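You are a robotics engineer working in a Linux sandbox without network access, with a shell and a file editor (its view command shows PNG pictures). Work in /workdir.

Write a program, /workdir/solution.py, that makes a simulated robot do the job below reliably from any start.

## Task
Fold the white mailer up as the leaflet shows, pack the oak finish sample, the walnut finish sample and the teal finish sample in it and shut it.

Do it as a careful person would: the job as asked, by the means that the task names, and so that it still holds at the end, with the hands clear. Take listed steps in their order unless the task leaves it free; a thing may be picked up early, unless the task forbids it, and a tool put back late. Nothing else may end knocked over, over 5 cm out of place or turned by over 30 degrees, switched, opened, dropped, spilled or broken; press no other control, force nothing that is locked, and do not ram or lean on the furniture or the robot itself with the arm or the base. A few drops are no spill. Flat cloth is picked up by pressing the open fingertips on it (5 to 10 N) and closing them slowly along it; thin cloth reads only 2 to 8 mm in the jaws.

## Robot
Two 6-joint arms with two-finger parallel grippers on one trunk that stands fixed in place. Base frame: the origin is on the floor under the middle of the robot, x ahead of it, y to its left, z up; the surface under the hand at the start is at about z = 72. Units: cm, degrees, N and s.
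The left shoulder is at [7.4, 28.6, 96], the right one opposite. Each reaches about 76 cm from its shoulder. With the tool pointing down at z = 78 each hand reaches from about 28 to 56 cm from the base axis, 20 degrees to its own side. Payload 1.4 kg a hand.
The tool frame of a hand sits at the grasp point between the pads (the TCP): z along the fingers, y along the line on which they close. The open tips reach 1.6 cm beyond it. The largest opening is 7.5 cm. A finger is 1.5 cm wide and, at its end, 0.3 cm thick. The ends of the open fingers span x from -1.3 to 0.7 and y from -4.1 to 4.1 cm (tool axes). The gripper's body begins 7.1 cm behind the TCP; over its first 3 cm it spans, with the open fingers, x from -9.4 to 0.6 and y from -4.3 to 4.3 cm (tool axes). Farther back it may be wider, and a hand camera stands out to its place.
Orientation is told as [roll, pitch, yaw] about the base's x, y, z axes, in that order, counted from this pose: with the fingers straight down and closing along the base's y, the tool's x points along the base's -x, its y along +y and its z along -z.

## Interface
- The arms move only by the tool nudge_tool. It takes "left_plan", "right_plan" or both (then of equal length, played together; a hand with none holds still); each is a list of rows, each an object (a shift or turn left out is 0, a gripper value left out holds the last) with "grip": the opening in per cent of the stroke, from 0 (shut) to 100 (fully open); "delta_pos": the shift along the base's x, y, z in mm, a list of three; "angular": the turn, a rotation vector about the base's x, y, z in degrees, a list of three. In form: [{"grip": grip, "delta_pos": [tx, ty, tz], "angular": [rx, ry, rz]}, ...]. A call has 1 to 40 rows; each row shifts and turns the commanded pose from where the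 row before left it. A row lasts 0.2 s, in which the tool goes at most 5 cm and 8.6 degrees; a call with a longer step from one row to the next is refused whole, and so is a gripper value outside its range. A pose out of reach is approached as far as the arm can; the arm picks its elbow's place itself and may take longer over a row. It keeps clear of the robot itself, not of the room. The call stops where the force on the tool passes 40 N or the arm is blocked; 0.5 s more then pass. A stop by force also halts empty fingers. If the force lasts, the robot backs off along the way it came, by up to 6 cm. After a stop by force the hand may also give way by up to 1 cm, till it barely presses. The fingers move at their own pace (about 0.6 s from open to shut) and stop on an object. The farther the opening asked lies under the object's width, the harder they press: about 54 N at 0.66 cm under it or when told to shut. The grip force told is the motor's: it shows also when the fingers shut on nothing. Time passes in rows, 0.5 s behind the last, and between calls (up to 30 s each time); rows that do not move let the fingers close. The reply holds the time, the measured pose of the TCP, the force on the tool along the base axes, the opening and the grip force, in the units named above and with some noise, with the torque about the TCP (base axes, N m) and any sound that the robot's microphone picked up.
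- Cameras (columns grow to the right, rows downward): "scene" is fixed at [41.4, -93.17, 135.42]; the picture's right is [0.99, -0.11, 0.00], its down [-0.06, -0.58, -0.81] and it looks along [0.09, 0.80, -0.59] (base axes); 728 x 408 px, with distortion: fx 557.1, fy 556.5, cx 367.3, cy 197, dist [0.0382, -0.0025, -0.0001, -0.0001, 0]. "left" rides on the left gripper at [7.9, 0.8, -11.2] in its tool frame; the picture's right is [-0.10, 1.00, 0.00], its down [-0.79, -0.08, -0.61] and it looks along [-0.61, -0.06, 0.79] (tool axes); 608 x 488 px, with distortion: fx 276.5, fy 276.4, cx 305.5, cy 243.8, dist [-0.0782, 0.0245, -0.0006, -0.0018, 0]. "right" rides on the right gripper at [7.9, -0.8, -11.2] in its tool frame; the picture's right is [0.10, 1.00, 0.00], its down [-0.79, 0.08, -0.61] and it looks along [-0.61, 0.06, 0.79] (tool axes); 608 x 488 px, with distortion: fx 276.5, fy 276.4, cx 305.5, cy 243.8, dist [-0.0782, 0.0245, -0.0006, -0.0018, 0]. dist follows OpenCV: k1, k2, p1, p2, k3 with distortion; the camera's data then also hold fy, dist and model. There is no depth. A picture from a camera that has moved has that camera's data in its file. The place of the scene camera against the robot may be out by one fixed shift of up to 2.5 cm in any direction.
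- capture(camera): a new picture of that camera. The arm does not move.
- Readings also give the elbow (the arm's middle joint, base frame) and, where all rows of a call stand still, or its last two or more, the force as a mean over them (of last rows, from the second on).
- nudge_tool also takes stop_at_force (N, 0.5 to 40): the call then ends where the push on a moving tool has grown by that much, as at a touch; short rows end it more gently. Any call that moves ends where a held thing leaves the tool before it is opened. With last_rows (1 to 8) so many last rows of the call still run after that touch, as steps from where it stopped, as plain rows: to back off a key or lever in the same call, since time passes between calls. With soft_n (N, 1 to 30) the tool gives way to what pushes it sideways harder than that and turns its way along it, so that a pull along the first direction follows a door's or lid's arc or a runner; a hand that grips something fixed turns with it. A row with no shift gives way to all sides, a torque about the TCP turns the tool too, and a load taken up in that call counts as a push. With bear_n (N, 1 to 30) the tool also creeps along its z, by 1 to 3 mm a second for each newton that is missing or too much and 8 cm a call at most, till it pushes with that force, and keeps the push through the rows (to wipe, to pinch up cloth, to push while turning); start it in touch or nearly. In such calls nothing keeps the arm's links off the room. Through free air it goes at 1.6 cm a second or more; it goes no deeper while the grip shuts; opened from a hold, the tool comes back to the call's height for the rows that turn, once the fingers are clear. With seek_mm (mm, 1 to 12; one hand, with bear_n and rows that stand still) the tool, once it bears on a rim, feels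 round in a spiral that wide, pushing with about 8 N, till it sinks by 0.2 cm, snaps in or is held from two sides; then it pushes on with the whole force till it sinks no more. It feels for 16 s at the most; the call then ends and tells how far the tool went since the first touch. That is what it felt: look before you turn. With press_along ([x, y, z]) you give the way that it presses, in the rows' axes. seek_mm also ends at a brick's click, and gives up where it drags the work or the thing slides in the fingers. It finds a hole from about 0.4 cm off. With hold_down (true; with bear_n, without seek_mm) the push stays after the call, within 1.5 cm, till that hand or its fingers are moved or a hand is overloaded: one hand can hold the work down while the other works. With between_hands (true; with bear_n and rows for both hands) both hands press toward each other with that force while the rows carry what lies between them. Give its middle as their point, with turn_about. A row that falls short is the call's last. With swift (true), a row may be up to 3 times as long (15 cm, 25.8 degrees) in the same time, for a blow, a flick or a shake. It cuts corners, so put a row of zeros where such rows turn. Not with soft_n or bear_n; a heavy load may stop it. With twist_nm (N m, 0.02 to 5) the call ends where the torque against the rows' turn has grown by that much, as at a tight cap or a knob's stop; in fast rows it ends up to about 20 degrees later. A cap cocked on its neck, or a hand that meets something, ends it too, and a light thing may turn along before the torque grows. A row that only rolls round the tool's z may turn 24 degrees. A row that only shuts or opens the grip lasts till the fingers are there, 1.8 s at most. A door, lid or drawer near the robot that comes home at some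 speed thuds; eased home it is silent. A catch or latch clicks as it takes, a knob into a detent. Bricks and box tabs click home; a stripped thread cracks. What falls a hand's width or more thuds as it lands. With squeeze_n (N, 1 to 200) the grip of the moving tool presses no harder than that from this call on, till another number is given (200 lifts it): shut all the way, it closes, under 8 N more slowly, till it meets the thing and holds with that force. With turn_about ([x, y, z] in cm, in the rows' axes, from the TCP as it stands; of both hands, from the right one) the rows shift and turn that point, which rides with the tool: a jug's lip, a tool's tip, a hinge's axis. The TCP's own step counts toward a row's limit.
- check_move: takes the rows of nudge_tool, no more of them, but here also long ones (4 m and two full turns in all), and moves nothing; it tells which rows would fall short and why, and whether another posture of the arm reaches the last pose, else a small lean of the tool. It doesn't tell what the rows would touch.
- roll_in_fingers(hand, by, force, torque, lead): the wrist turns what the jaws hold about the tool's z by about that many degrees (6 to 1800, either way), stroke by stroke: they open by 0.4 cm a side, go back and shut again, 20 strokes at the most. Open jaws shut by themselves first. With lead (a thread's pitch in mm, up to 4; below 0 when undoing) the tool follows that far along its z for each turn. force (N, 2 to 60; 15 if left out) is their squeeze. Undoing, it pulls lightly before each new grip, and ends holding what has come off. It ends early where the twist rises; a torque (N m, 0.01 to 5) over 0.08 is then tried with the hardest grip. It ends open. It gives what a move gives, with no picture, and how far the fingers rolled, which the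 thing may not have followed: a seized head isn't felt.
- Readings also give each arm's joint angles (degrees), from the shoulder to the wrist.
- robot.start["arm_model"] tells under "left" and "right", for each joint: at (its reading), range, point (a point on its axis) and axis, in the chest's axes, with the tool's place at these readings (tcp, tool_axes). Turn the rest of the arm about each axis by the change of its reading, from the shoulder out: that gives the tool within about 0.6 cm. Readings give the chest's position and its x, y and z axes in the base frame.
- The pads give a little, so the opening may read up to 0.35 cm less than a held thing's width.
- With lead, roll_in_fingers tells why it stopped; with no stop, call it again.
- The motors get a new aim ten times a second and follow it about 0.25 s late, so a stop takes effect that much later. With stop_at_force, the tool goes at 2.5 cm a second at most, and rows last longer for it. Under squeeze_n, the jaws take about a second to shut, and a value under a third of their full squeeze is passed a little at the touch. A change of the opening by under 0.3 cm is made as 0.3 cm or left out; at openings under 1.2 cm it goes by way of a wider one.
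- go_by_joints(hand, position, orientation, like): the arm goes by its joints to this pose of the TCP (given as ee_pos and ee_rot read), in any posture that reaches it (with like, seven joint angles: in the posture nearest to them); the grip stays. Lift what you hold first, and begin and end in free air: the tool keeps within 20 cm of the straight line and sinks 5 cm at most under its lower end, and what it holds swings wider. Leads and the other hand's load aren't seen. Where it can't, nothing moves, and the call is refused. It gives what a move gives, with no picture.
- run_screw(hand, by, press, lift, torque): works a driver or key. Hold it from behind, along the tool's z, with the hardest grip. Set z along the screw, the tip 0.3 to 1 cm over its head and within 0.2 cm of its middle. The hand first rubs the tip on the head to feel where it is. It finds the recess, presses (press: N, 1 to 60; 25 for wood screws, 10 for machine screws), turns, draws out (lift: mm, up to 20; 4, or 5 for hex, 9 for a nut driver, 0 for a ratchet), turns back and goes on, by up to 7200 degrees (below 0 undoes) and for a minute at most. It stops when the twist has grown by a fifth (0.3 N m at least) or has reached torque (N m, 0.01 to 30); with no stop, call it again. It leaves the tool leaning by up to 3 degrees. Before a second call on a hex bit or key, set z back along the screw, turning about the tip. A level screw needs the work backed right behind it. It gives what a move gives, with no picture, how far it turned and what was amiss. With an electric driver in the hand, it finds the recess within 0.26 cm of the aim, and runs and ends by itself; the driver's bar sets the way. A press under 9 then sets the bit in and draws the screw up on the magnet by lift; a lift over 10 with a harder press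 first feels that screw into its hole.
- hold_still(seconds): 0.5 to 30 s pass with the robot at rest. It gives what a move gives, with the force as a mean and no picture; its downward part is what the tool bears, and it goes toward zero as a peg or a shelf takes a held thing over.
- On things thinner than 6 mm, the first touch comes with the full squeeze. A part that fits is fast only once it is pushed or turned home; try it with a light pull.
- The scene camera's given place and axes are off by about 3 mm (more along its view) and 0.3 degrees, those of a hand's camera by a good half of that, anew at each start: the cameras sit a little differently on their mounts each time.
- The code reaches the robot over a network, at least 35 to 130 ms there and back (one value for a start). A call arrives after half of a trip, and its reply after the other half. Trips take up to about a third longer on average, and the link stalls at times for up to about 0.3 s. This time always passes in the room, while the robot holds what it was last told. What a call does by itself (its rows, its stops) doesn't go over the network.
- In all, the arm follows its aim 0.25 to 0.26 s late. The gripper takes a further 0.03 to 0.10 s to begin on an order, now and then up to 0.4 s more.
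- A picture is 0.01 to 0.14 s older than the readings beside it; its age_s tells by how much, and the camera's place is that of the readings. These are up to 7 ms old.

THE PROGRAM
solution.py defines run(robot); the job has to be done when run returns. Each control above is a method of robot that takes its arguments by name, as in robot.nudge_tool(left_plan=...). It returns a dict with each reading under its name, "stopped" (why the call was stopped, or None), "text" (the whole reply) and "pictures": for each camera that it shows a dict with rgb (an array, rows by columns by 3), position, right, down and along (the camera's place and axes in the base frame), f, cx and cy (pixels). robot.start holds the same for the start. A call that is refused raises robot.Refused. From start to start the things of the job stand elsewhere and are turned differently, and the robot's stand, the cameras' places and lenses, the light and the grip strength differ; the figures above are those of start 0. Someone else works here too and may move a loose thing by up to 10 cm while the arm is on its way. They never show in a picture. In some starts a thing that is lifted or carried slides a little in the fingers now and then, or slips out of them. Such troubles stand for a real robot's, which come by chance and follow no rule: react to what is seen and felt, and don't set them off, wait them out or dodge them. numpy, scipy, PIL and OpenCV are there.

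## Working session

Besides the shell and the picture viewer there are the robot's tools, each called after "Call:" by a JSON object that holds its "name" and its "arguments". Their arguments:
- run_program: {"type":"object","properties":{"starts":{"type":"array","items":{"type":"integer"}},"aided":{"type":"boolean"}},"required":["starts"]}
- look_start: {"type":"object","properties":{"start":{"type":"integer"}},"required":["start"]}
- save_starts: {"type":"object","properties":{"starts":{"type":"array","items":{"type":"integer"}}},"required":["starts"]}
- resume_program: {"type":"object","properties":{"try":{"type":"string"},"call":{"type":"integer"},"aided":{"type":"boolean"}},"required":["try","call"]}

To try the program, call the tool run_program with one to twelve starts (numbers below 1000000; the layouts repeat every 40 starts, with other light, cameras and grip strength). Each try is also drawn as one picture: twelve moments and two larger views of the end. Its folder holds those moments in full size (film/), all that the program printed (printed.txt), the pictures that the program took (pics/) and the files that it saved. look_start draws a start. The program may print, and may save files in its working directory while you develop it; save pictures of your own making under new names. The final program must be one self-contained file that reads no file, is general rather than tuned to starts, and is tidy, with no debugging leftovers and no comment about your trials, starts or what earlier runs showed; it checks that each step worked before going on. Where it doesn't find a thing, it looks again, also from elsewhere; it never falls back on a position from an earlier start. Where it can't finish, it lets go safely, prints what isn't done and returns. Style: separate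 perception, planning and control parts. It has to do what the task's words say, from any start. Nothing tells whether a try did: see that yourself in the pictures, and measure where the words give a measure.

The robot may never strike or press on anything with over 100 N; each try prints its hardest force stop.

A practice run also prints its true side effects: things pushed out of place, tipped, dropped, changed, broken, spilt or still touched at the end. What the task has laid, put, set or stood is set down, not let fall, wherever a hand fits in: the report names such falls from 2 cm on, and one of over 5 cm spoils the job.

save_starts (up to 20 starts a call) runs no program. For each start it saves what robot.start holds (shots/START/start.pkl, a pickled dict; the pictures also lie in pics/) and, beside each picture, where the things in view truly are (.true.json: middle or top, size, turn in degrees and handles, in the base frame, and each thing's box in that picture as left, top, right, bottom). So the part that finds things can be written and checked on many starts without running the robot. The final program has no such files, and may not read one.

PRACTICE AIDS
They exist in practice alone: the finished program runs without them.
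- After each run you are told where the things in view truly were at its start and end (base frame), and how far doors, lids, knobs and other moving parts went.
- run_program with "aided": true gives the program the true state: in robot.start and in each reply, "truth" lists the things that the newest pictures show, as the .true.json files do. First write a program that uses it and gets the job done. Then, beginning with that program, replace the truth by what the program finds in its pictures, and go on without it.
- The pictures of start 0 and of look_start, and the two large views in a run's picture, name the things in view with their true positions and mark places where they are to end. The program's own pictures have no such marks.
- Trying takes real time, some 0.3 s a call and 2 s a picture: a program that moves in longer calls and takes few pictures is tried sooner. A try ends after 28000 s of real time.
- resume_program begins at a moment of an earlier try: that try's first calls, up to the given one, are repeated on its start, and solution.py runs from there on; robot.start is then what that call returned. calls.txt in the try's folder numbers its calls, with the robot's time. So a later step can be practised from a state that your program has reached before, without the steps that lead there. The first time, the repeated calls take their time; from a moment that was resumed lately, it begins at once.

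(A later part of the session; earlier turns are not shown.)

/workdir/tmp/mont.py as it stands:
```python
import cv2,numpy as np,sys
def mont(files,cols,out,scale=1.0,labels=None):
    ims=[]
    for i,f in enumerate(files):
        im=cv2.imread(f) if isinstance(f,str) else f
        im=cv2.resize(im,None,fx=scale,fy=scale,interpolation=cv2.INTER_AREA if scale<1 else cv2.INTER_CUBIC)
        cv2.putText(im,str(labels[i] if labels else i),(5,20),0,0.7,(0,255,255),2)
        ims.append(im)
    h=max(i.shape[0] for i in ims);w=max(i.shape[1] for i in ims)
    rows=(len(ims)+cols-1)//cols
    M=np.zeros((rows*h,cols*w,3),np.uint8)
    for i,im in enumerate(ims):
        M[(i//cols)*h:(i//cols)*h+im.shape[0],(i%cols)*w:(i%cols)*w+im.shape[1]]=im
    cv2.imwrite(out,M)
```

```bash
cd /workdir && ls && cat lib1.py && cat mk.sh lg.sh
```

```text
e1.py
e2.py
e3.py
e4.py
e5.py
fake.py
lg.sh
lib0.py
lib1.py
mk.sh
model.py
pics
runs
shots
solution.py
start0
tmp
import numpy as np, time, pickle
from scipy.spatial.transform import Rotation as Rot
R0=np.diag([-1.,1,-1])
def rmat(rpy): return Rot.from_euler('xyz',rpy,degrees=True).as_matrix()@R0
def unit(v): v=np.array(v,float); return v/np.linalg.norm(v)
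def rot(ax,deg): return Rot.from_rotvec(unit(ax)*deg,degrees=True).as_matrix()
def ori(yaw,lx=0,ly=0): return Rot.from_rotvec([-ly,lx,0],degrees=True).as_matrix()@rmat([0,0,yaw])
def cs(a): return np.cos(np.radians(a)),np.sin(np.radians(a))
def extra(r):
    return ' | '.join(l for l in r['text'].split('\n') if not l.startswith(('t:','left_','right_','chest','stops so far','left joints allow','right joints allow')))
def Hm(R=np.eye(3),p=(0,0,0)):
    T=np.eye(4);T[:3,:3]=R;T[:3,3]=p;return T
class Kin:
    K=np.array([80,80,80,12,10,10.])*100
    def __init__(s,m):
        J=[0,1,3,4,5,6];s.q0=np.array(m['at'])[J];s.lim=np.array(m['range'])[J]
        s.pt=np.array(m['point'])[J]+[0,0,96];s.ax=np.array([unit(m['axis'][j]) for j in J])
        s.T0=Hm(Rot.from_matrix(np.array(m['tool_axes']).T).as_matrix(),np.array(m['tcp'])+[0,0,96])
    def chain(s,q):
        T=np.eye(4);P=[];A=[];Rs=Rot.from_rotvec(s.ax*(q-s.q0)[:,None],degrees=True).as_matrix()
        for i in range(6):
            P.append(T[:3,:3]@s.pt[i]+T[:3,3]);A.append(T[:3,:3]@s.ax[i]);T=T@Hm(Rs[i],s.pt[i]-Rs[i]@s.pt[i])
        return T@s.T0,np.array(P),np.array(A)
    def ik(s,T,q):
        for k in range(30):
            F,P,A=s.chain(q)
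            e=np.r_[T[:3,3]-F[:3,3],20*Rot.from_matrix(T[:3,:3]@F[:3,:3].T).as_rotvec()]
            if np.linalg.norm(e)<0.01: break
            Jm=np.vstack([np.cross(A,F[:3,3]-P).T,20*A.T])
            d=np.degrees(np.linalg.solve(Jm.T@Jm+0.5*np.eye(6),Jm.T@e));d*=min(1,25/np.abs(d).max())
            q=np.clip(q+d,s.lim[:,0],s.lim[:,1])
        return q
    def shape(s,p,R,f,tip,q):
        q=s.ik(Hm(R,p),q);T,P,A=s.chain(q)
        D=s.chain(q+np.degrees(np.cross(A,tip-P)@f/s.K))[0]
        return p+D[:3,3]-T[:3,3],D[:3,:3]@T[:3,:3].T@R
def at(tip,R,g=0,side=None,f=None):
    """tip: place of the fingertip(s); side: direction (box frame) of the finger whose pad end is meant"""
    off=np.array([0,0,1.6])
    if side is not None: off[1]=np.sign(R[:,1]@np.array(side,float))*g/2
    return (np.array(tip,float)-R@off,R,g,None if f is None else (np.array(f,float),np.array(tip,float)))
class B:
    def __init__(s,robot):
        s.fake=type(robot).__name__=='Fake'; s.r=robot; s.last=robot.start; s.want={}; s.kin={h:Kin(AM[h]) for h in ('left','right')}; s.pics=[]; s.rec=[]; s.T={}
        s.cmd={h:s.meas(h) for h in ('left','right')}; s.g={h:s.last[h+'_opening'] for h in s.cmd}
        s.note(robot.start); s.sync()
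    def sync(s):
        m=s.T.get('white mailer')
        if m: s.o=np.array(list(m['centre'][:2])+[72.0]); s.Q=rot([0,0,1],m['yaw']+90)
    def meas(s,h): return np.array(s.last[h+'_ee_pos']),rmat(s.last[h+'_ee_rot'])
    def log(s,*a): print(*a,file=open('log.txt','a'))
    def note(s,r):
        s.now={}
        for t in r.get('truth',[]): s.T[t['name']]=t; s.now[t['name']]=t
    def ang(s,n): return s.T.get('white mailer '+n,{}).get('now',np.nan)
    def angles(s):
        m=s.now.get('white mailer',{})
        return (f"M{np.round(s.Q.T@(np.array(m['centre'])-s.o),1)} {m['yaw']:.0f} t{m['tilt']} " if m else '')+' '.join(''.join(w[0] for w in n.split()[2:])+'=%.0f'%t['now'] for n,t in sorted(s.now.items()) if 'now' in t and abs(t['now'])>=0.5)
    def cap(s,*cs):
        for c in cs:
            r=s.r.capture(camera=c); s.note(r); s.pics.append((c,s.last,r))
            s.log('   pic',len(s.pics)-1,c,s.angles())
    def here(s,h,d=(0,0,0),g=None):
        p,R=s.cmd[h]; return (s.Q.T@(p-s.o)+d,s.Q.T@R,s.g[h] if g is None else g,None)
    def go(s,tag='',v=3.5,w=8.0,wait=0,world=False,**kw):
        tg={h:kw.pop(k) for h,k in (('left','L'),('right','R')) if k in kw}
        tg={h:(t if isinstance(t,list) else [t]) for h,t in tg.items()}
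        rows={h:[] for h in tg}
        for k in range(max(len(t) for t in tg.values())):
            n=1;D={}
            for h,ts in tg.items():
                q,Q,g,f=ts[min(k,len(ts)-1)]
                if not world: q,Q=s.o+s.Q@q,s.Q@Q
                s.want[h]=(q,Q)
                if f is not None and not s.fake: q,Q=s.kin[h].shape(q,Q,s.Q@f[0],s.o+s.Q@f[1],np.delete(s.last[h+'_joint angles'],2))
                p,R=s.cmd[h]
                rv=Rot.from_matrix(Q@R.T).as_rotvec(degrees=True)
                n=max(n,int(np.ceil(np.linalg.norm(q-p)/v)),int(np.ceil(np.linalg.norm(rv)/w)))
                D[h]=(q-p,rv,s.g[h],g); s.cmd[h]=(q,Q); s.g[h]=g
            for h in tg:
                d,rv,g0,g=D[h]
                rows[h]+=[dict(delta_pos=(d*10/n).tolist(),angular=(rv/n).tolist(),grip=float(np.clip((g0+(g-g0)*(i+1)/n)/0.075,0,100))) for i in range(n)]
        for h in tg: rows[h]+=[{'delta_pos':[0,0,0]}]*wait
        n=len(next(iter(rows.values())))
        if s.fake: s.r.tag=tag
        for i in range(0,n,40):
            s.last=r=s.r.nudge_tool(**{h+'_plan':rows[h][i:i+40] for h in tg},**kw); s.note(r)
            if r['stopped']: break
        s.rec.append((tag,dict(s.cmd),r))
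        s.log(tag,'t',r['t'],s.angles(),extra(r))
        for h in tg:
            p,R=s.meas(h)
            s.log('     ',h[0],np.round(s.Q.T@(p+R[:,2]*1.6-s.o),1),'e',np.round(s.Q.T@(p+1.6*R[:,2]-s.want[h][0]-1.6*s.want[h][1][:,2]),1),'F',r[h+'_force'],'o',r[h+'_opening'],r[h+'_finger_force'])
            if 'short' in r['text']: s.cmd[h]=(p,R)
        if r['stopped']: s.cmd={h:s.meas(h) for h in s.cmd}
        return r
    def save(s): pickle.dump(s.pics,open('log.pkl','wb'));pickle.dump(s.rec,open('rec.pkl','wb'))
def run(robot):
    b=B(robot)
    try: main(b)
    finally: b.save()
AM={'left': {'at': [45.83, 20.93, 0.0, 90.2, 68.76, 90.23, 45.78], 'range': [[-148.0, 173.0], [-88.0, 118.0], [0.0, 0.0], [2.0, 175.0], [-88.0, 88.0], [2.0, 178.0], [-118.0, 118.0]], 'point': [[6.0, 30.0, -4.09], [7.39, 28.56, 0.0], [7.39, 28.56, 0.0], [13.96, 21.8, 24.66], [31.39, 3.86, 21.43], [34.16, 1.02, 14.04], [31.42, 3.85, 10.5]], 'axis': [[0.0, 0.0, -1.0], [0.7172, 0.6968, 0.0], [0.0, 0.0, 0.0], [0.7172, 0.6968, 0.0], [0.7172, 0.6968, 0.0], [0.6968, -0.7172, 0.002], [-0.0043, -0.0013, 1.0]], 'slides': [False, False, False, False, False, False, False], 'tcp': [27.08, 3.88, -2.62], 'tool_axes': [[-1.0, 0.0009, -0.0043], [0.0009, 1.0, 0.0013], [0.0043, 0.0013, -1.0]]}, 'right': {'at': [11.76, 7.69, 0.0, 102.08, 70.19, 89.71, 11.87], 'range': [[-148.0, 173.0], [-88.0, 118.0], [0.0, 0.0], [2.0, 175.0], [-88.0, 88.0], [2.0, 178.0], [-118.0, 118.0]], 'point': [[6.0, -30.0, -4.09], [7.96, -29.59, 0.0], [7.96, -29.59, 0.0], [11.42, -28.87, 26.16], [35.98, -23.76, 23.52], [39.85, -22.95, 16.12], [35.98, -23.74, 12.59]], 'axis': [[0.0, 0.0, 1.0], [-0.2038, 0.979, 0.0], [0.0, 0.0, 0.0], [-0.2038, 0.979, 0.0], [-0.2038, 0.979, 0.0], [-0.979, -0.2038, -0.0006], [-0.0004, 0.0051, -1.0]], 'slides':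 [False, False, False, False, False, False, False], 'tcp': [31.57, -23.66, -0.51], 'tool_axes': [[-1.0, 0.002, 0.0004], [0.002, 1.0, 0.0051], [-0.0004, 0.0051, -1.0]]}}

Z=np.array([0,0,1.])
HN=dict(L='left',R='right')
def dz(b,H):
    p,R=b.meas(HN[H]);q,Q=b.want[HN[H]];return p[2]+1.6*R[2,2]-q[2]-1.6*Q[2,2]
def hold(b,H,xy,P,N=20,g=0,z0=6):
    b.go('hold0',**{H:[at([*xy,z0],P,g),at([*xy,1.8],P,g)]})
    b.go('hold',**{H:[at([*xy,0.3],P,g),at([*xy,0.3],P,g,f=-N*Z)]},v=0.8)
    return lambda f=np.zeros(3):at([*xy,0.3],P,g,f=f-N*Z)
def lift(b,H,hinge,n,L,P,name,hd,g=0,F=4.5,up=1.0,top=40,tries=1,v=1.5,cf=0.3,k_=3):
    n=np.array(n,float);t=0.25 if g==0 else 0;O='R' if H=='L' else 'L'
    A=lambda r,z,f=None:at(np.array(hinge,float)+n*(r+t)+Z*z,P,g,n,f)
    def arc(a,F,up): c,s=cs(a);return A(L*c,L*s,-F*(n*c+Z*s)+up*(Z*c-n*s))
    for k in range(tries):
        b.go('over',**{H:[A(L+1,3.5),A(L+1,1.3)]})
        b.go('down',**{H:A(L+1,-0.5)},v=0.7)
        b.go('push',**{H:A(L,0,-F*n-4*Z),O:hd(cf*F*n)},v=1.0)
        for a in np.linspace(0,top,3*k_+1)[1:].reshape(-1,3): b.go('rise',**{H:[arc(x,F,up) for x in a]},v=v)
        b.go('ease',**{H:arc(top,-3,1),O:hd()},v=1.5)
        b.log('RES',k,name,[b.ang(m) for m in name])
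        if b.fake or sum(b.ang(m) for m in name)>8: return True
        b.go('back',**{H:A(L+1.3,5)})
#!/bin/bash
cd /workdir; e=$1; shift; cat lib1.py $e.py > solution.py; python fake.py "$@"
#!/bin/bash
d=$(ls -d /workdir/runs/* | tail -1); tail -n +${1:-1} $d/log.txt | awk '/^      [lr] /{printf " |%s",$0;next}{printf "\n%s",$0}' | sed 's/  */ /g; s/\[ /[/g; s/, / /g; s/ o 0.0 [0-9.]*//g' | cut -c1-${2:-260}; echo
```

View /workdir/start0/pics/000_scene.png

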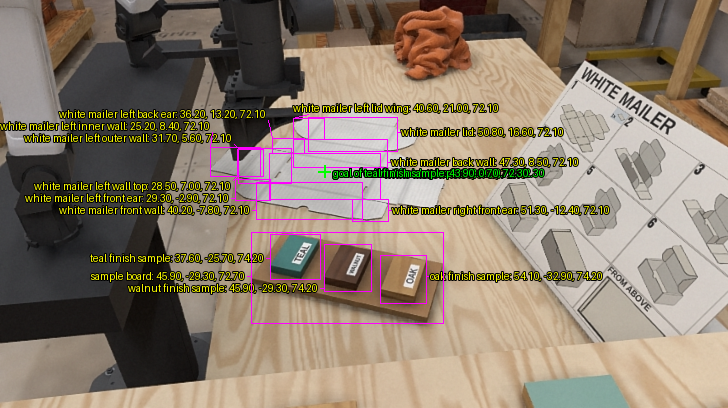

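```bash
cd /workdir && cat e4.py && cat fake.py && cat model.py && ls tmp runs && cat tmp/geo.py tmp/show.py
```

```text
def main(b):
    b.go('park',R=at([-14,-16,12],ori(70,0,-15)),L=at([8,5,12],ori(-20,10,10)))
    HL=ori(-10,20,20)
    hd=hold(b,'L',(8.5,2),HL,20)
    b.cap('scene');b.sync()
    if not lift(b,'R',[5.65,-2.5,0],[-1,0,0],17.78,ori(90,2,5),['back wall'],hd,0,5.5,up=1,top=45,tries=2): return
    b.cap('scene')
    P=ori(90,-30,-20)
    b.go('out',R=[at([-14,-3,13],ori(90,-10,-10)),at([-14.5,-3,3],P),at([-13.5,-3,1.2],P)])
    b.go('in',R=[at([-9.5,-3,1.5],P),at([-9.5,-3,2.5],P)],v=1.5)
    b.go('rel',L=[at([8.5,2,0.3],HL),at([8,3,4],HL),at([1.8,5,4],HL)],v=1.5)
    b.go('hold',L=[at([1.8,5,0.3],HL),at([1.8,5,0.3],HL,f=-24*Z)],v=0.8)
    b.cap('right');b.sync()
    P=ori(90,-20,-25)
    b.go('f90',R=[at([-8,-3,4.2],ori(90,-30,-20)),at([-5.65,-4,4.5],P)],v=1.5)
    b.go('rel',R=at([-11,-3,3],P))
    for a in (110,130,150,165,180):
        c,s=cs(a)
        b.go('f%d'%a,R=[at([-5.65,-4,4],P),at([-5.65-4.5*c,-4,0.4+4.5*s],P,f=[3*s,0,3*c])],v=1.5)
        b.cap('right')
        b.go('rel',R=[at([-5.65,-4,4],P),at([-9,-4,3],P)])
    b.cap('right','scene')
"""offline check: python fake.py START [x y]"""
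import sys,pickle,numpy as np,os
sys.path.insert(0,'/workdir/tmp')
import model as M; from geo import truth,start
from scipy.spatial.transform import Rotation as Rot
PLAT=dict(p=M.box((-20,15),(-36,36),(79,85.3)))
class Fake:
    class Refused(Exception): pass
    fake=True
    def __init__(s,st,T):
        s.start=dict(st,truth=list(T.values())); s.T=T; s.tag=''; s.t=0
        s.P={h:M.H(M.rmat(st[h+'_ee_rot']),st[h+'_ee_pos']) for h in M.KIN}; s.q={h:np.delete(st[h+'_joint angles'],2) for h in M.KIN}; s.o={h:7.5 for h in M.KIN}; s.hist=[]
    def reply(s):
        r=dict(t=round(s.t,1),stopped=None,text='',truth=list(s.T.values()),pictures={})
        for h in M.KIN:
            r.update({h+'_ee_pos':s.P[h][:3,3].copy(),h+'_ee_rot':Rot.from_matrix(s.P[h][:3,:3]@M.R0).as_euler('xyz',degrees=True),h+'_force':[0,0,0],h+'_opening':s.o[h],h+'_finger_force':0})
        return r
    def capture(s,camera): return s.reply()
    def hold_still(s,seconds): return s.reply()
    def nudge_tool(s,left_plan=None,right_plan=None,**kw):
        pl={h:p for h,p in (('left',left_plan),('right',right_plan)) if p}; n=len(next(iter(pl.values()))); s.t+=0.2*n+0.6
        cl=(99,);pc=(99,);err=0;low=(99,);lim={h:99 for h in pl}
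        for i in range(n):
            for h,p in pl.items():
                r=p[i];T=s.P[h];T[:3,3]+=np.array(r.get('delta_pos',[0,0,0]))/10;T[:3,:3]=Rot.from_rotvec(r.get('angular',[0,0,0]),degrees=True).as_matrix()@T[:3,:3]
                if 'grip' in r: s.o[h]=r['grip']*0.075
                T=T.copy();T[2,3]+=max(0,72-min(M.ap(T,[0,g*s.o[h]/2,1.6])[2] for g in(1,-1)));s.q[h],e=M.KIN[h].ik(T,s.q[h]);err=max(err,e);lim[h]=min(lim[h],np.abs(s.q[h][:,None]-M.KIN[h].lim).min())
            if i%2==0 or i==n-1:
                S={h:M.arm_shapes(h,s.q[h],s.o[h]) for h in M.KIN}
                cl=min(cl,M.clearance(S['left'],S['right'],skip=()))
                for h in pl:
                    pc=min(pc,M.clearance({k:v for k,v in S[h].items() if k not in('upper','elbow')},PLAT,skip=()))
                    low=min(low,min((v[:,2].min()-72,k) for k,v in S[h].items() if k not in('f1','f2')))
        s.hist.append((s.tag,{h:M.arm_shapes(h,s.q[h],s.o[h]) for h in M.KIN}))
        bad=err>0.1 or cl[0]<1.5 or pc[0]<2 or low[0]<2
        if bad or VERB: print('!!' if bad else '  ',s.tag,'ik%.1f'%err,'arms %.1f %s %s'%cl,'plat %.1f %s'%pc[:2],'low %.1f %s'%low,*[f'{h[0]}{np.round(s.q[h]).astype(int)} lim{lim[h]:.0f}' for h in pl])
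        return s.reply()
VERB='-v' in sys.argv
if __name__=='__main__':
    a=[x for x in sys.argv[1:] if x!='-v'];T=truth(int(a[0]))
    if len(a)>1: T['white mailer'].update(centre=[float(a[1]),float(a[2]),72.1],yaw=-90)
    f=Fake(start(int(a[0])),T);g={};exec(open('/workdir/solution.py').read(),g);os.chdir('/tmp');g['run'](f);print('time',round(f.t))
    pickle.dump(f.hist,open('/workdir/tmp/hist.pkl','wb'))
import numpy as np, cv2, pickle
from scipy.spatial.transform import Rotation as Rot
R0=np.diag([-1.,1,-1])
def rmat(rpy): return Rot.from_euler('xyz',rpy,degrees=True).as_matrix()@R0
def unit(v): v=np.array(v,float); return v/np.linalg.norm(v)
def rot(ax,deg):
    x,y,z=unit(ax);a=np.radians(deg);K=np.array([[0,-z,y],[z,0,-x],[-y,x,0]]);return np.eye(3)+np.sin(a)*K+(1-np.cos(a))*K@K
def frame(z,x):
    z=unit(z); x=unit(np.array(x,float)-z*np.dot(x,z)); return np.column_stack([x,np.cross(z,x),z])
def H(R=np.eye(3),p=(0,0,0)):
    T=np.eye(4);T[:3,:3]=R;T[:3,3]=p;return T
def about(p,ax,deg):
    R=rot(ax,deg);return H(R,p-R@p)
def ap(T,P): return np.asarray(P)@T[:3,:3].T+T[:3,3]
AM=pickle.load(open('/workdir/shots/0/start.pkl','rb'))['arm_model']
J=[0,1,3,4,5,6]
class Kin:
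    def __init__(s,h,am=AM):
        m=am[h];s.q0=np.array(m['at'])[J];s.lim=np.array(m['range'])[J]
        s.pt=np.array(m['point'])[J]+[0,0,96];s.ax=np.array([unit(m['axis'][j]) for j in J])
        s.T0=H(Rot.from_matrix(np.array(m['tool_axes']).T).as_matrix(),np.array(m['tcp'])+[0,0,96])
    def chain(s,q):
        T=np.eye(4);P=[];A=[]
        for i in range(6):
            P.append(ap(T,s.pt[i]));A.append(T[:3,:3]@s.ax[i]);T=T@about(s.pt[i],s.ax[i],q[i]-s.q0[i])
        return T@s.T0,np.array(P),np.array(A)
    def ik(s,T,q=None,it=40):
        q=s.q0.copy() if q is None else np.array(q,float)
        for k in range(it):
            F,P,A=s.chain(q)
            e=np.r_[T[:3,3]-F[:3,3],20*Rot.from_matrix(T[:3,:3]@F[:3,:3].T).as_rotvec()]
            if np.linalg.norm(e)<0.01: break
            Jm=np.vstack([np.cross(A,F[:3,3]-P).T,20*A.T])
            d=np.degrees(np.linalg.solve(Jm.T@Jm+0.5*np.eye(6),Jm.T@e));d*=min(1,25/np.abs(d).max())
            q=np.clip(q+d,s.lim[:,0],s.lim[:,1])
        return q,np.linalg.norm(e)
KIN={h:Kin(h) for h in ('left','right')}
def box(x,y,z): return np.array([[a,b,c] for a in x for b in y for c in z],float)
def cyl(a,b,r,n=10):
    d=unit(b-a);u=unit(np.cross(d,[0.3,0.5,0.81]));v=np.cross(d,u);t=np.arange(n)*2*np.pi/n
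    ring=r*(np.outer(np.cos(t),u)+np.outer(np.sin(t),v));return np.vstack([a+ring,b+ring])
def finger(o,sg):
    P=[]
    for z,x0,x1,t in [(1.6,-0.6,0.65,0.25),(-3.5,-5.2,0.65,1.45),(-6.9,-6.5,0.65,2.35)]:
        P+=[[x,sg*(o/2+y),z] for x in (x0,x1) for y in (0,t)]
    return np.array(P)
def hand_shapes(o):
    return dict(f1=finger(o,1),f2=finger(o,-1),root=box((-9.6,0.6),(-o/2-2.3,o/2+2.3),(-6.3,-7.6)),rail=box((-9.4,0.6),(-4.3,4.3),(-7.1,-10.1)),
      motor=cyl(np.array([-4.35,0,-10]),np.array([-4.35,0,-20.]),3.0),rod=box((-2,9),(-.6,.6),(-11,-12.2)),cam=box((7.7,11.2),(-2,2),(-10.6,-14.3)))
def arm_shapes(h,q,o):
    T,P,A=KIN[h].chain(q);S={k:ap(T,v) for k,v in hand_shapes(o).items()}
    w5=ap(T,[-4.35,0,-16.66]);d=unit(P[4]-w5)
    S['m5']=cyl(w5+3*d,w5+9.3*d,3.1)
    S['m4']=cyl(P[3]-3.6*A[3],P[3]+3.6*A[3],3.2)
    S['l4']=np.vstack([cyl(P[3]-3*A[3],P[3]+3*A[3],2.5),cyl(w5+3*d,w5+8*d,2.8)])
    f=unit(P[3]-P[2]);n=np.cross(A[2],f);n*=np.sign(np.dot(n,P[2]-P[1]))
    k=P[2]+f*4+n*5.5
    S['fore']=cyl(k,P[3],3.0);S['elbow']=np.vstack([cyl(P[2]-4*A[2],P[2]+4*A[2],3.5),cyl(k-3.5*A[2],k+3.5*A[2],3.2)]);S['upper']=cyl(P[1],P[2],3.3)
    return S
def gjk(A,B):
    """distance of two convex hulls (Frank-Wolfe w/ line search; 0 if they meet)"""
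    v=A.mean(0)-B.mean(0)
    for i in range(200):
        w=A[np.argmin(A@v)]-B[np.argmax(B@v)];n=np.linalg.norm(v)
        if n<0.02: return 0.
        if n-w@v/n<0.03: break
        d=w-v;v=v+np.clip(-v@d/(d@d),0,1)*d
    return float(np.linalg.norm(v))
def clearance(SA,SB,skip=('f1','f2')):
    best=(99,'','')
    C=[(np.linalg.norm(a.mean(0)-b.mean(0))-np.linalg.norm(a-a.mean(0),axis=1).max()-np.linalg.norm(b-b.mean(0),axis=1).max(),i,j) for i,a in SA.items() for j,b in SB.items() if i not in skip and j not in skip]
    for lo,i,j in sorted(C):
        if lo>best[0]: break
        best=min(best,(gjk(SA[i],SB[j]),i,j))
    return best
runs:
003_start21
004_start21
005_start21
006_start21
007_start21
008_start21
009_start12
010_start21
011_start21
012_start21
013_start37
014_start21
015_start21
016_start21
017_start21
018_start21
019_start21
020_start21
021_start21
022_start21

tmp:
cal.py
g.py
geo.py
hist.pkl
mont.py
sc0.png
sc1.png
sc2.png
sc3.png
show.py
stiff.py
top.py
top0.png
top1.png
z.png
import json,pickle,numpy as np,cv2,collections
def truth(s):
    T={}
    for c in ['scene','left','right']:
        for t in json.load(open(f'/workdir/shots/{s}/pics/000_{c}.true.json'))['things']: T[t['name']]=t
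    return T
def start(s): return pickle.load(open(f'/workdir/shots/{s}/start.pkl','rb'))
def project(cam,P):
    d=P-cam['position']
    z=d@cam['along'];x=d@cam['right']/z;y=d@cam['down']/z
    k1,k2,p1,p2,k3=cam['dist'];r2=x*x+y*y;g=1+k1*r2+k2*r2**2+k3*r2**3
    xd=x*g+2*p1*x*y+p2*(r2+2*x*x);yd=y*g+p1*(r2+2*y*y)+2*p2*x*y
    return np.stack([cam['f']*xd+cam['cx'],cam['fy']*yd+cam['cy']],-1)
def mframe(T):
    m=T['white mailer'];c=np.array(m['centre'][:2]);a=np.radians(m['yaw'])
    # refine yaw from axes
    v=[]
    for n,t in T.items():
        if 'axis' in t:
            b=np.arctan2(t['axis'][1],t['axis'][0]); v.append((b-a+np.pi/4)%(np.pi/2)-np.pi/4)
    a+=np.mean(v)
    return c,a
if __name__=='__main__':
    D=collections.defaultdict(list)
    for s in range(40):
        T=truth(s);c,a=mframe(T);R=np.array([[np.cos(a),-np.sin(a)],[np.sin(a),np.cos(a)]])
        for n,t in T.items():
            if 'mailer' in n and n!='white mailer':
                for k in ['centre','pivot','top']:
                    if k in t: D[n,k].append((np.array(t[k][:2])-c)@R)
                if 'handles' in t: D[n,'handle'].append((np.array(t['handles'][0][:2])-c)@R)
                if 'axis' in t: D[n,'axis'].append((np.array(t['axis'][:2]))@R)
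                if 'shut_open' in t: D[n,'so'].append(t['shut_open'])
    for k in sorted(D): print(k,len(D[k]),np.round(np.mean(D[k],0),2),np.round(np.std(D[k],0),2))
import sys,glob,pickle,numpy as np
import os; os.system("rm -f /workdir/tmp/z.png")
sys.path.insert(0,'/workdir/tmp')
from mont import mont
d=sorted(glob.glob('/workdir/runs/*'))[-1] if sys.argv[1]=='l' else glob.glob(f'/workdir/runs/{int(sys.argv[1]):03d}_*')[0]
L=pickle.load(open(d+'/log.pkl','rb'))
idx=[int(a) for a in sys.argv[4:] if int(a)<len(L)] or list(range(len(L)))
mont([np.ascontiguousarray(L[i][2]['pictures'][L[i][0]]['rgb'][:408,:,::-1]) for i in idx],int(sys.argv[2]),'/workdir/tmp/z.png',float(sys.argv[3]),idx)
```

```bash
cd /workdir && ./lg.sh 1 220; python -c "
import json;d=json.load(open('shots/21/pics/000_scene.true.json'));print(json.dumps(d)[:3000])"
```

```text
park t 3.0 M[0. 0. 0.1] -67 t0 | l [7.9 5.1 12.1] e [-0.1 0.1 0.1] F [-3.1 1.1 0.5] | r [-14. -16.2 12.2] e [0. -0.2 0.2] F [-0.6 -0.8 0.2]
hold0 t 4.6 M[0. 0. 0.1] -67 t0 | l [8.4 2. 1.8] e [-0.1 0. 0. ] F [-0.4 0.7 0.2]
hold t 7.9 M[0. 0. 0.2] -67 t0 | l [8.5 2.1 0.5] e [0. 0.1 0.2] F [-1.5 -0.3 21.1]
 pic 0 scene M[0. 0. 0.2] -67 t0 
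over t 9.8 M[0. 0. 0.2] -67 t0 | r [-13.4 -2.6 1.4] e [0. -0.1 0.1] F [-0.3 -0.2 1.2]
down t 11.1 M[0. 0. 0.2] -67 t0 | r [-13.3 -2.4 0.1] e [0.1 0.1 0.6] F [0.0 -0.4 4.2]
push t 12.8 M[0. 0. 0.2] -67 t0 | l [8.4 2.1 0.5] e [-0.1 0.1 0.2] F [0.0 0.5 20.8] | r [-12. -2.6 0.2] e [0.3 -0.1 0.2] F [-4.6 -2.3 2.2]
rise t 14.2 M[0. 0. 0.2] -67 t0 | r [-10.4 -2.4 4.5] e [1.4 0.1 -0.1] F [0.1 0.1 -1.0]
rise t 15.4 M[0. 0. 0.2] -67 t0 | r [-6.9 -1.7 9.1] e [3.1 0.8 0.2] F [-0.5 -0.6 0.0]
rise t 16.5 M[0. 0. 0.2] -67 t0 right hand out of reach approached as far as the arm can: row 2 (row 2: the arm would meet the other arm; short by 1.3 cm and 1.0 degrees) | r [-6.2 -1.8 10.1] e [0.9 0.7 -2.5] F [0.5 -0.4
ease t 17.3 M[0. 0. 0.2] -67 t0 right hand out of reach approached as far as the arm can: row 1 (row 1: the arm would meet the other arm; short by 0.8 cm and 2.0 degrees) | l [8.5 2.1 0.5] e [0. 0.1 0.2] F [0.0 0.8 21.1]
RES 0 ['back wall'] [0.0]
back t 18.6 M[0. 0. 0.2] -67 t0 | r [-13.4 -2.8 4.9] e [0.2 -0.3 -0.1] F [0.1 1.6 -0.6]
over t 19.6 M[0. 0. 0.2] -67 t0 | r [-13.2 -2.7 1.5] e [0.2 -0.2 0.2] F [0.2 0.1 0.3]
down t 20.8 M[0. 0. 0.2] -67 t0 | r [-13.2 -2.5 0.2] e [0.2 -0. 0.7] F [-0.6 -1.7 3.7]
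push t 23.0 M[0. 0. 0.2] -67 t0 stopped in row 8 (left hand): the arm was blocked (hand on something outside); the commanded pose is now the measured one | l [7.3 2.2 1. ] e [-1.2 0.2 0.7] F [2.5 0.5 3.5] | r [-12.6 -2.6
rise t 24.8 M[0.6 -0.3 0.2] -65 t0 fw=1 | r [-8.2 -1.8 5.2] e [3.6 0.7 0.6] F [-0.7 -0.9 -0.3]
rise t 26.1 M[0.6 -0.3 0.2] -65 t0 fw=1 | r [-6.6 -2. 9. ] e [3.4 0.5 0.1] F [0.0 0.1 -0.7]
rise t 27.3 M[0.6 -0.3 0.1] -65 t0 fw=1 right hand out of reach approached as far as the arm can: row 3 (row 3: the arm would meet the other arm; short by 1.2 cm and 1.0 degrees) | r [-5. -2. 11.2] e [2.1 0.5 -1.4] F [-0
ease t 28.1 M[0.6 -0.3 0.1] -65 t0 fw=1 left hand out of reach approached as far as the arm can: row 1 (row 1: the arm would meet the other arm; short by 1.1 cm and 2.0 degrees) | right hand out of reach approached as fa
RES 1 ['back wall'] [-0.0]
back t 29.4 M[0.6 -0.3 0.2] -65 t0 fw=1 | r [-13.7 -2.7 4.8] e [-0. -0.2 -0.2] F [1.5 0.7 0.1]

{"time_s": 0.0, "things": [{"name": "white mailer", "centre": [40.7, 5.3, 72.1], "size": [19.6, 11.3, 0.3], "yaw": -67.0, "tilt": 0, "foot_top_z": [72.0, 72.3], "box": [340, 220, 404, 295]}, {"name": "oak finish sample", "centre": [36.9, -24.5, 74.2], "size": [8.0, 5.2, 1.6], "yaw": -94.0, "tilt": 0, "foot_top_z": [73.4, 75.0], "box": [420, 162, 444, 183]}, {"name": "white mailer inside", "top": [41.0, 5.5, 72.3], "size": [15.2, 8.6], "yaw": -67.0}, {"name": "walnut finish sample", "centre": [45.8, -25.0, 74.2], "size": [8.0, 5.2, 1.6], "yaw": -94.0, "tilt": 0, "foot_top_z": [73.4, 75.0], "box": [385, 144, 418, 172]}, {"name": "teal finish sample", "centre": [54.8, -25.6, 74.2], "size": [8.0, 5.2, 1.6], "yaw": -94.0, "tilt": 0, "foot_top_z": [73.4, 75.0], "box": [352, 135, 385, 162]}, {"name": "white mailer front wall",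 "centre": [32.5, 1.8, 72.1], "moves": "turns", "axis": [-0.39, 0.92, 0.0], "pivot": [35.5, 3.1, 72.1], "now": 0.0, "shut_open": [90.0, 0.0], "box": [399, 222, 439, 295]}, {"name": "white mailer left front ear", "centre": [27.9, 12.9, 72.1], "handles": [[27.5, 14.8, 72.1]], "moves": "turns", "axis": [0.92, 0.39, 0.0], "pivot": [28.7, 10.5, 72.1], "now": -0.0, "shut_open": [90.0, 0.0], "box": [405, 293, 439, 319]}, {"name": "sample board", "centre": [45.8, -25.0, 72.7], "size": [12.0, 28.0, 1.4], "yaw": -94.0, "tilt": 0, "foot_top_z": [72.0, 73.4], "box": [340, 134, 465, 195]}, {"name": "white mailer right front ear", "centre": [37.3, -9.2, 72.1], "handles": [[38.5, -10.8, 72.1]], "moves": "turns", "axis": [-0.92, -0.39, 0.0], "pivot": [36.2, -7.0, 72.1], "now": -0.0, "shut_open": [90.0, 0.0], "box": [399, 205, 428, 222]}, {"name": "white mailer left outer wall", "centre": [35.5, 17.3, 72.1], "moves": "turns", "axis": [0.92, 0.39, 0.0], "pivot": [36.8, 14.3, 72.1], "now": -0.0, "shut_open": [90.0, 0.0], "box": [338, 294, 406, 327]}, {"name": "white mailer right inner wall", "centre": [48.6, -13.3, 72.1], "handles": [[49.6, -15.5, 72.1]], "moves": "turns", "axis": [-0.92, -0.39, 0.0], "pivot": [47.4, -10.3, 72.1], "now": 0.0, "shut_open": [90.0, 0.0], "box": [348, 180, 396, 199]}, {"name": "white mailer left wall top", "centre": [34.1, 20.6, 72.1], "moves": "turns", "axis": [0.92, 0.39, 0.0], "pivot": [34.2, 20.3, 72.1], "now": 0.0, "shut_open": [90.0, 0.0], "box": [340, 326, 404, 330]}, {"name": "white mailer right wall top", "centre": [47.2, -10.0, 72.1], "moves": "turns", "axis": [-0.92, -0.39, 0.0], "pivot": [47.1, -9.7, 72.1], "now": 0.0, "shut_open": [90.0, 0.0], "box": [348, 198, 396, 200]}, {"name": "white mailer right outer wall", "centre": [45.8, -6.7, 72.1], "moves":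 "turns", "axis": [-0.92, -0.39, 0.0], "pivot": [44.5, -3.7, 72.1], "now": -0.0, "shut_open": [90.0, 0.0], "box": [345, 199, 399, 220]}, {"name": "white mailer left inner wall", "centre": [32.7, 23.9, 72.1], "handles": [[31.8, 26.1, 72.1]], "moves": "turns", "axis": [0.92, 0.39, 0.0], "pivot": [34.0, 20.9, 72.1], "now": 0.0, "shut_open": [90.0, 0.0], "box": [34
```

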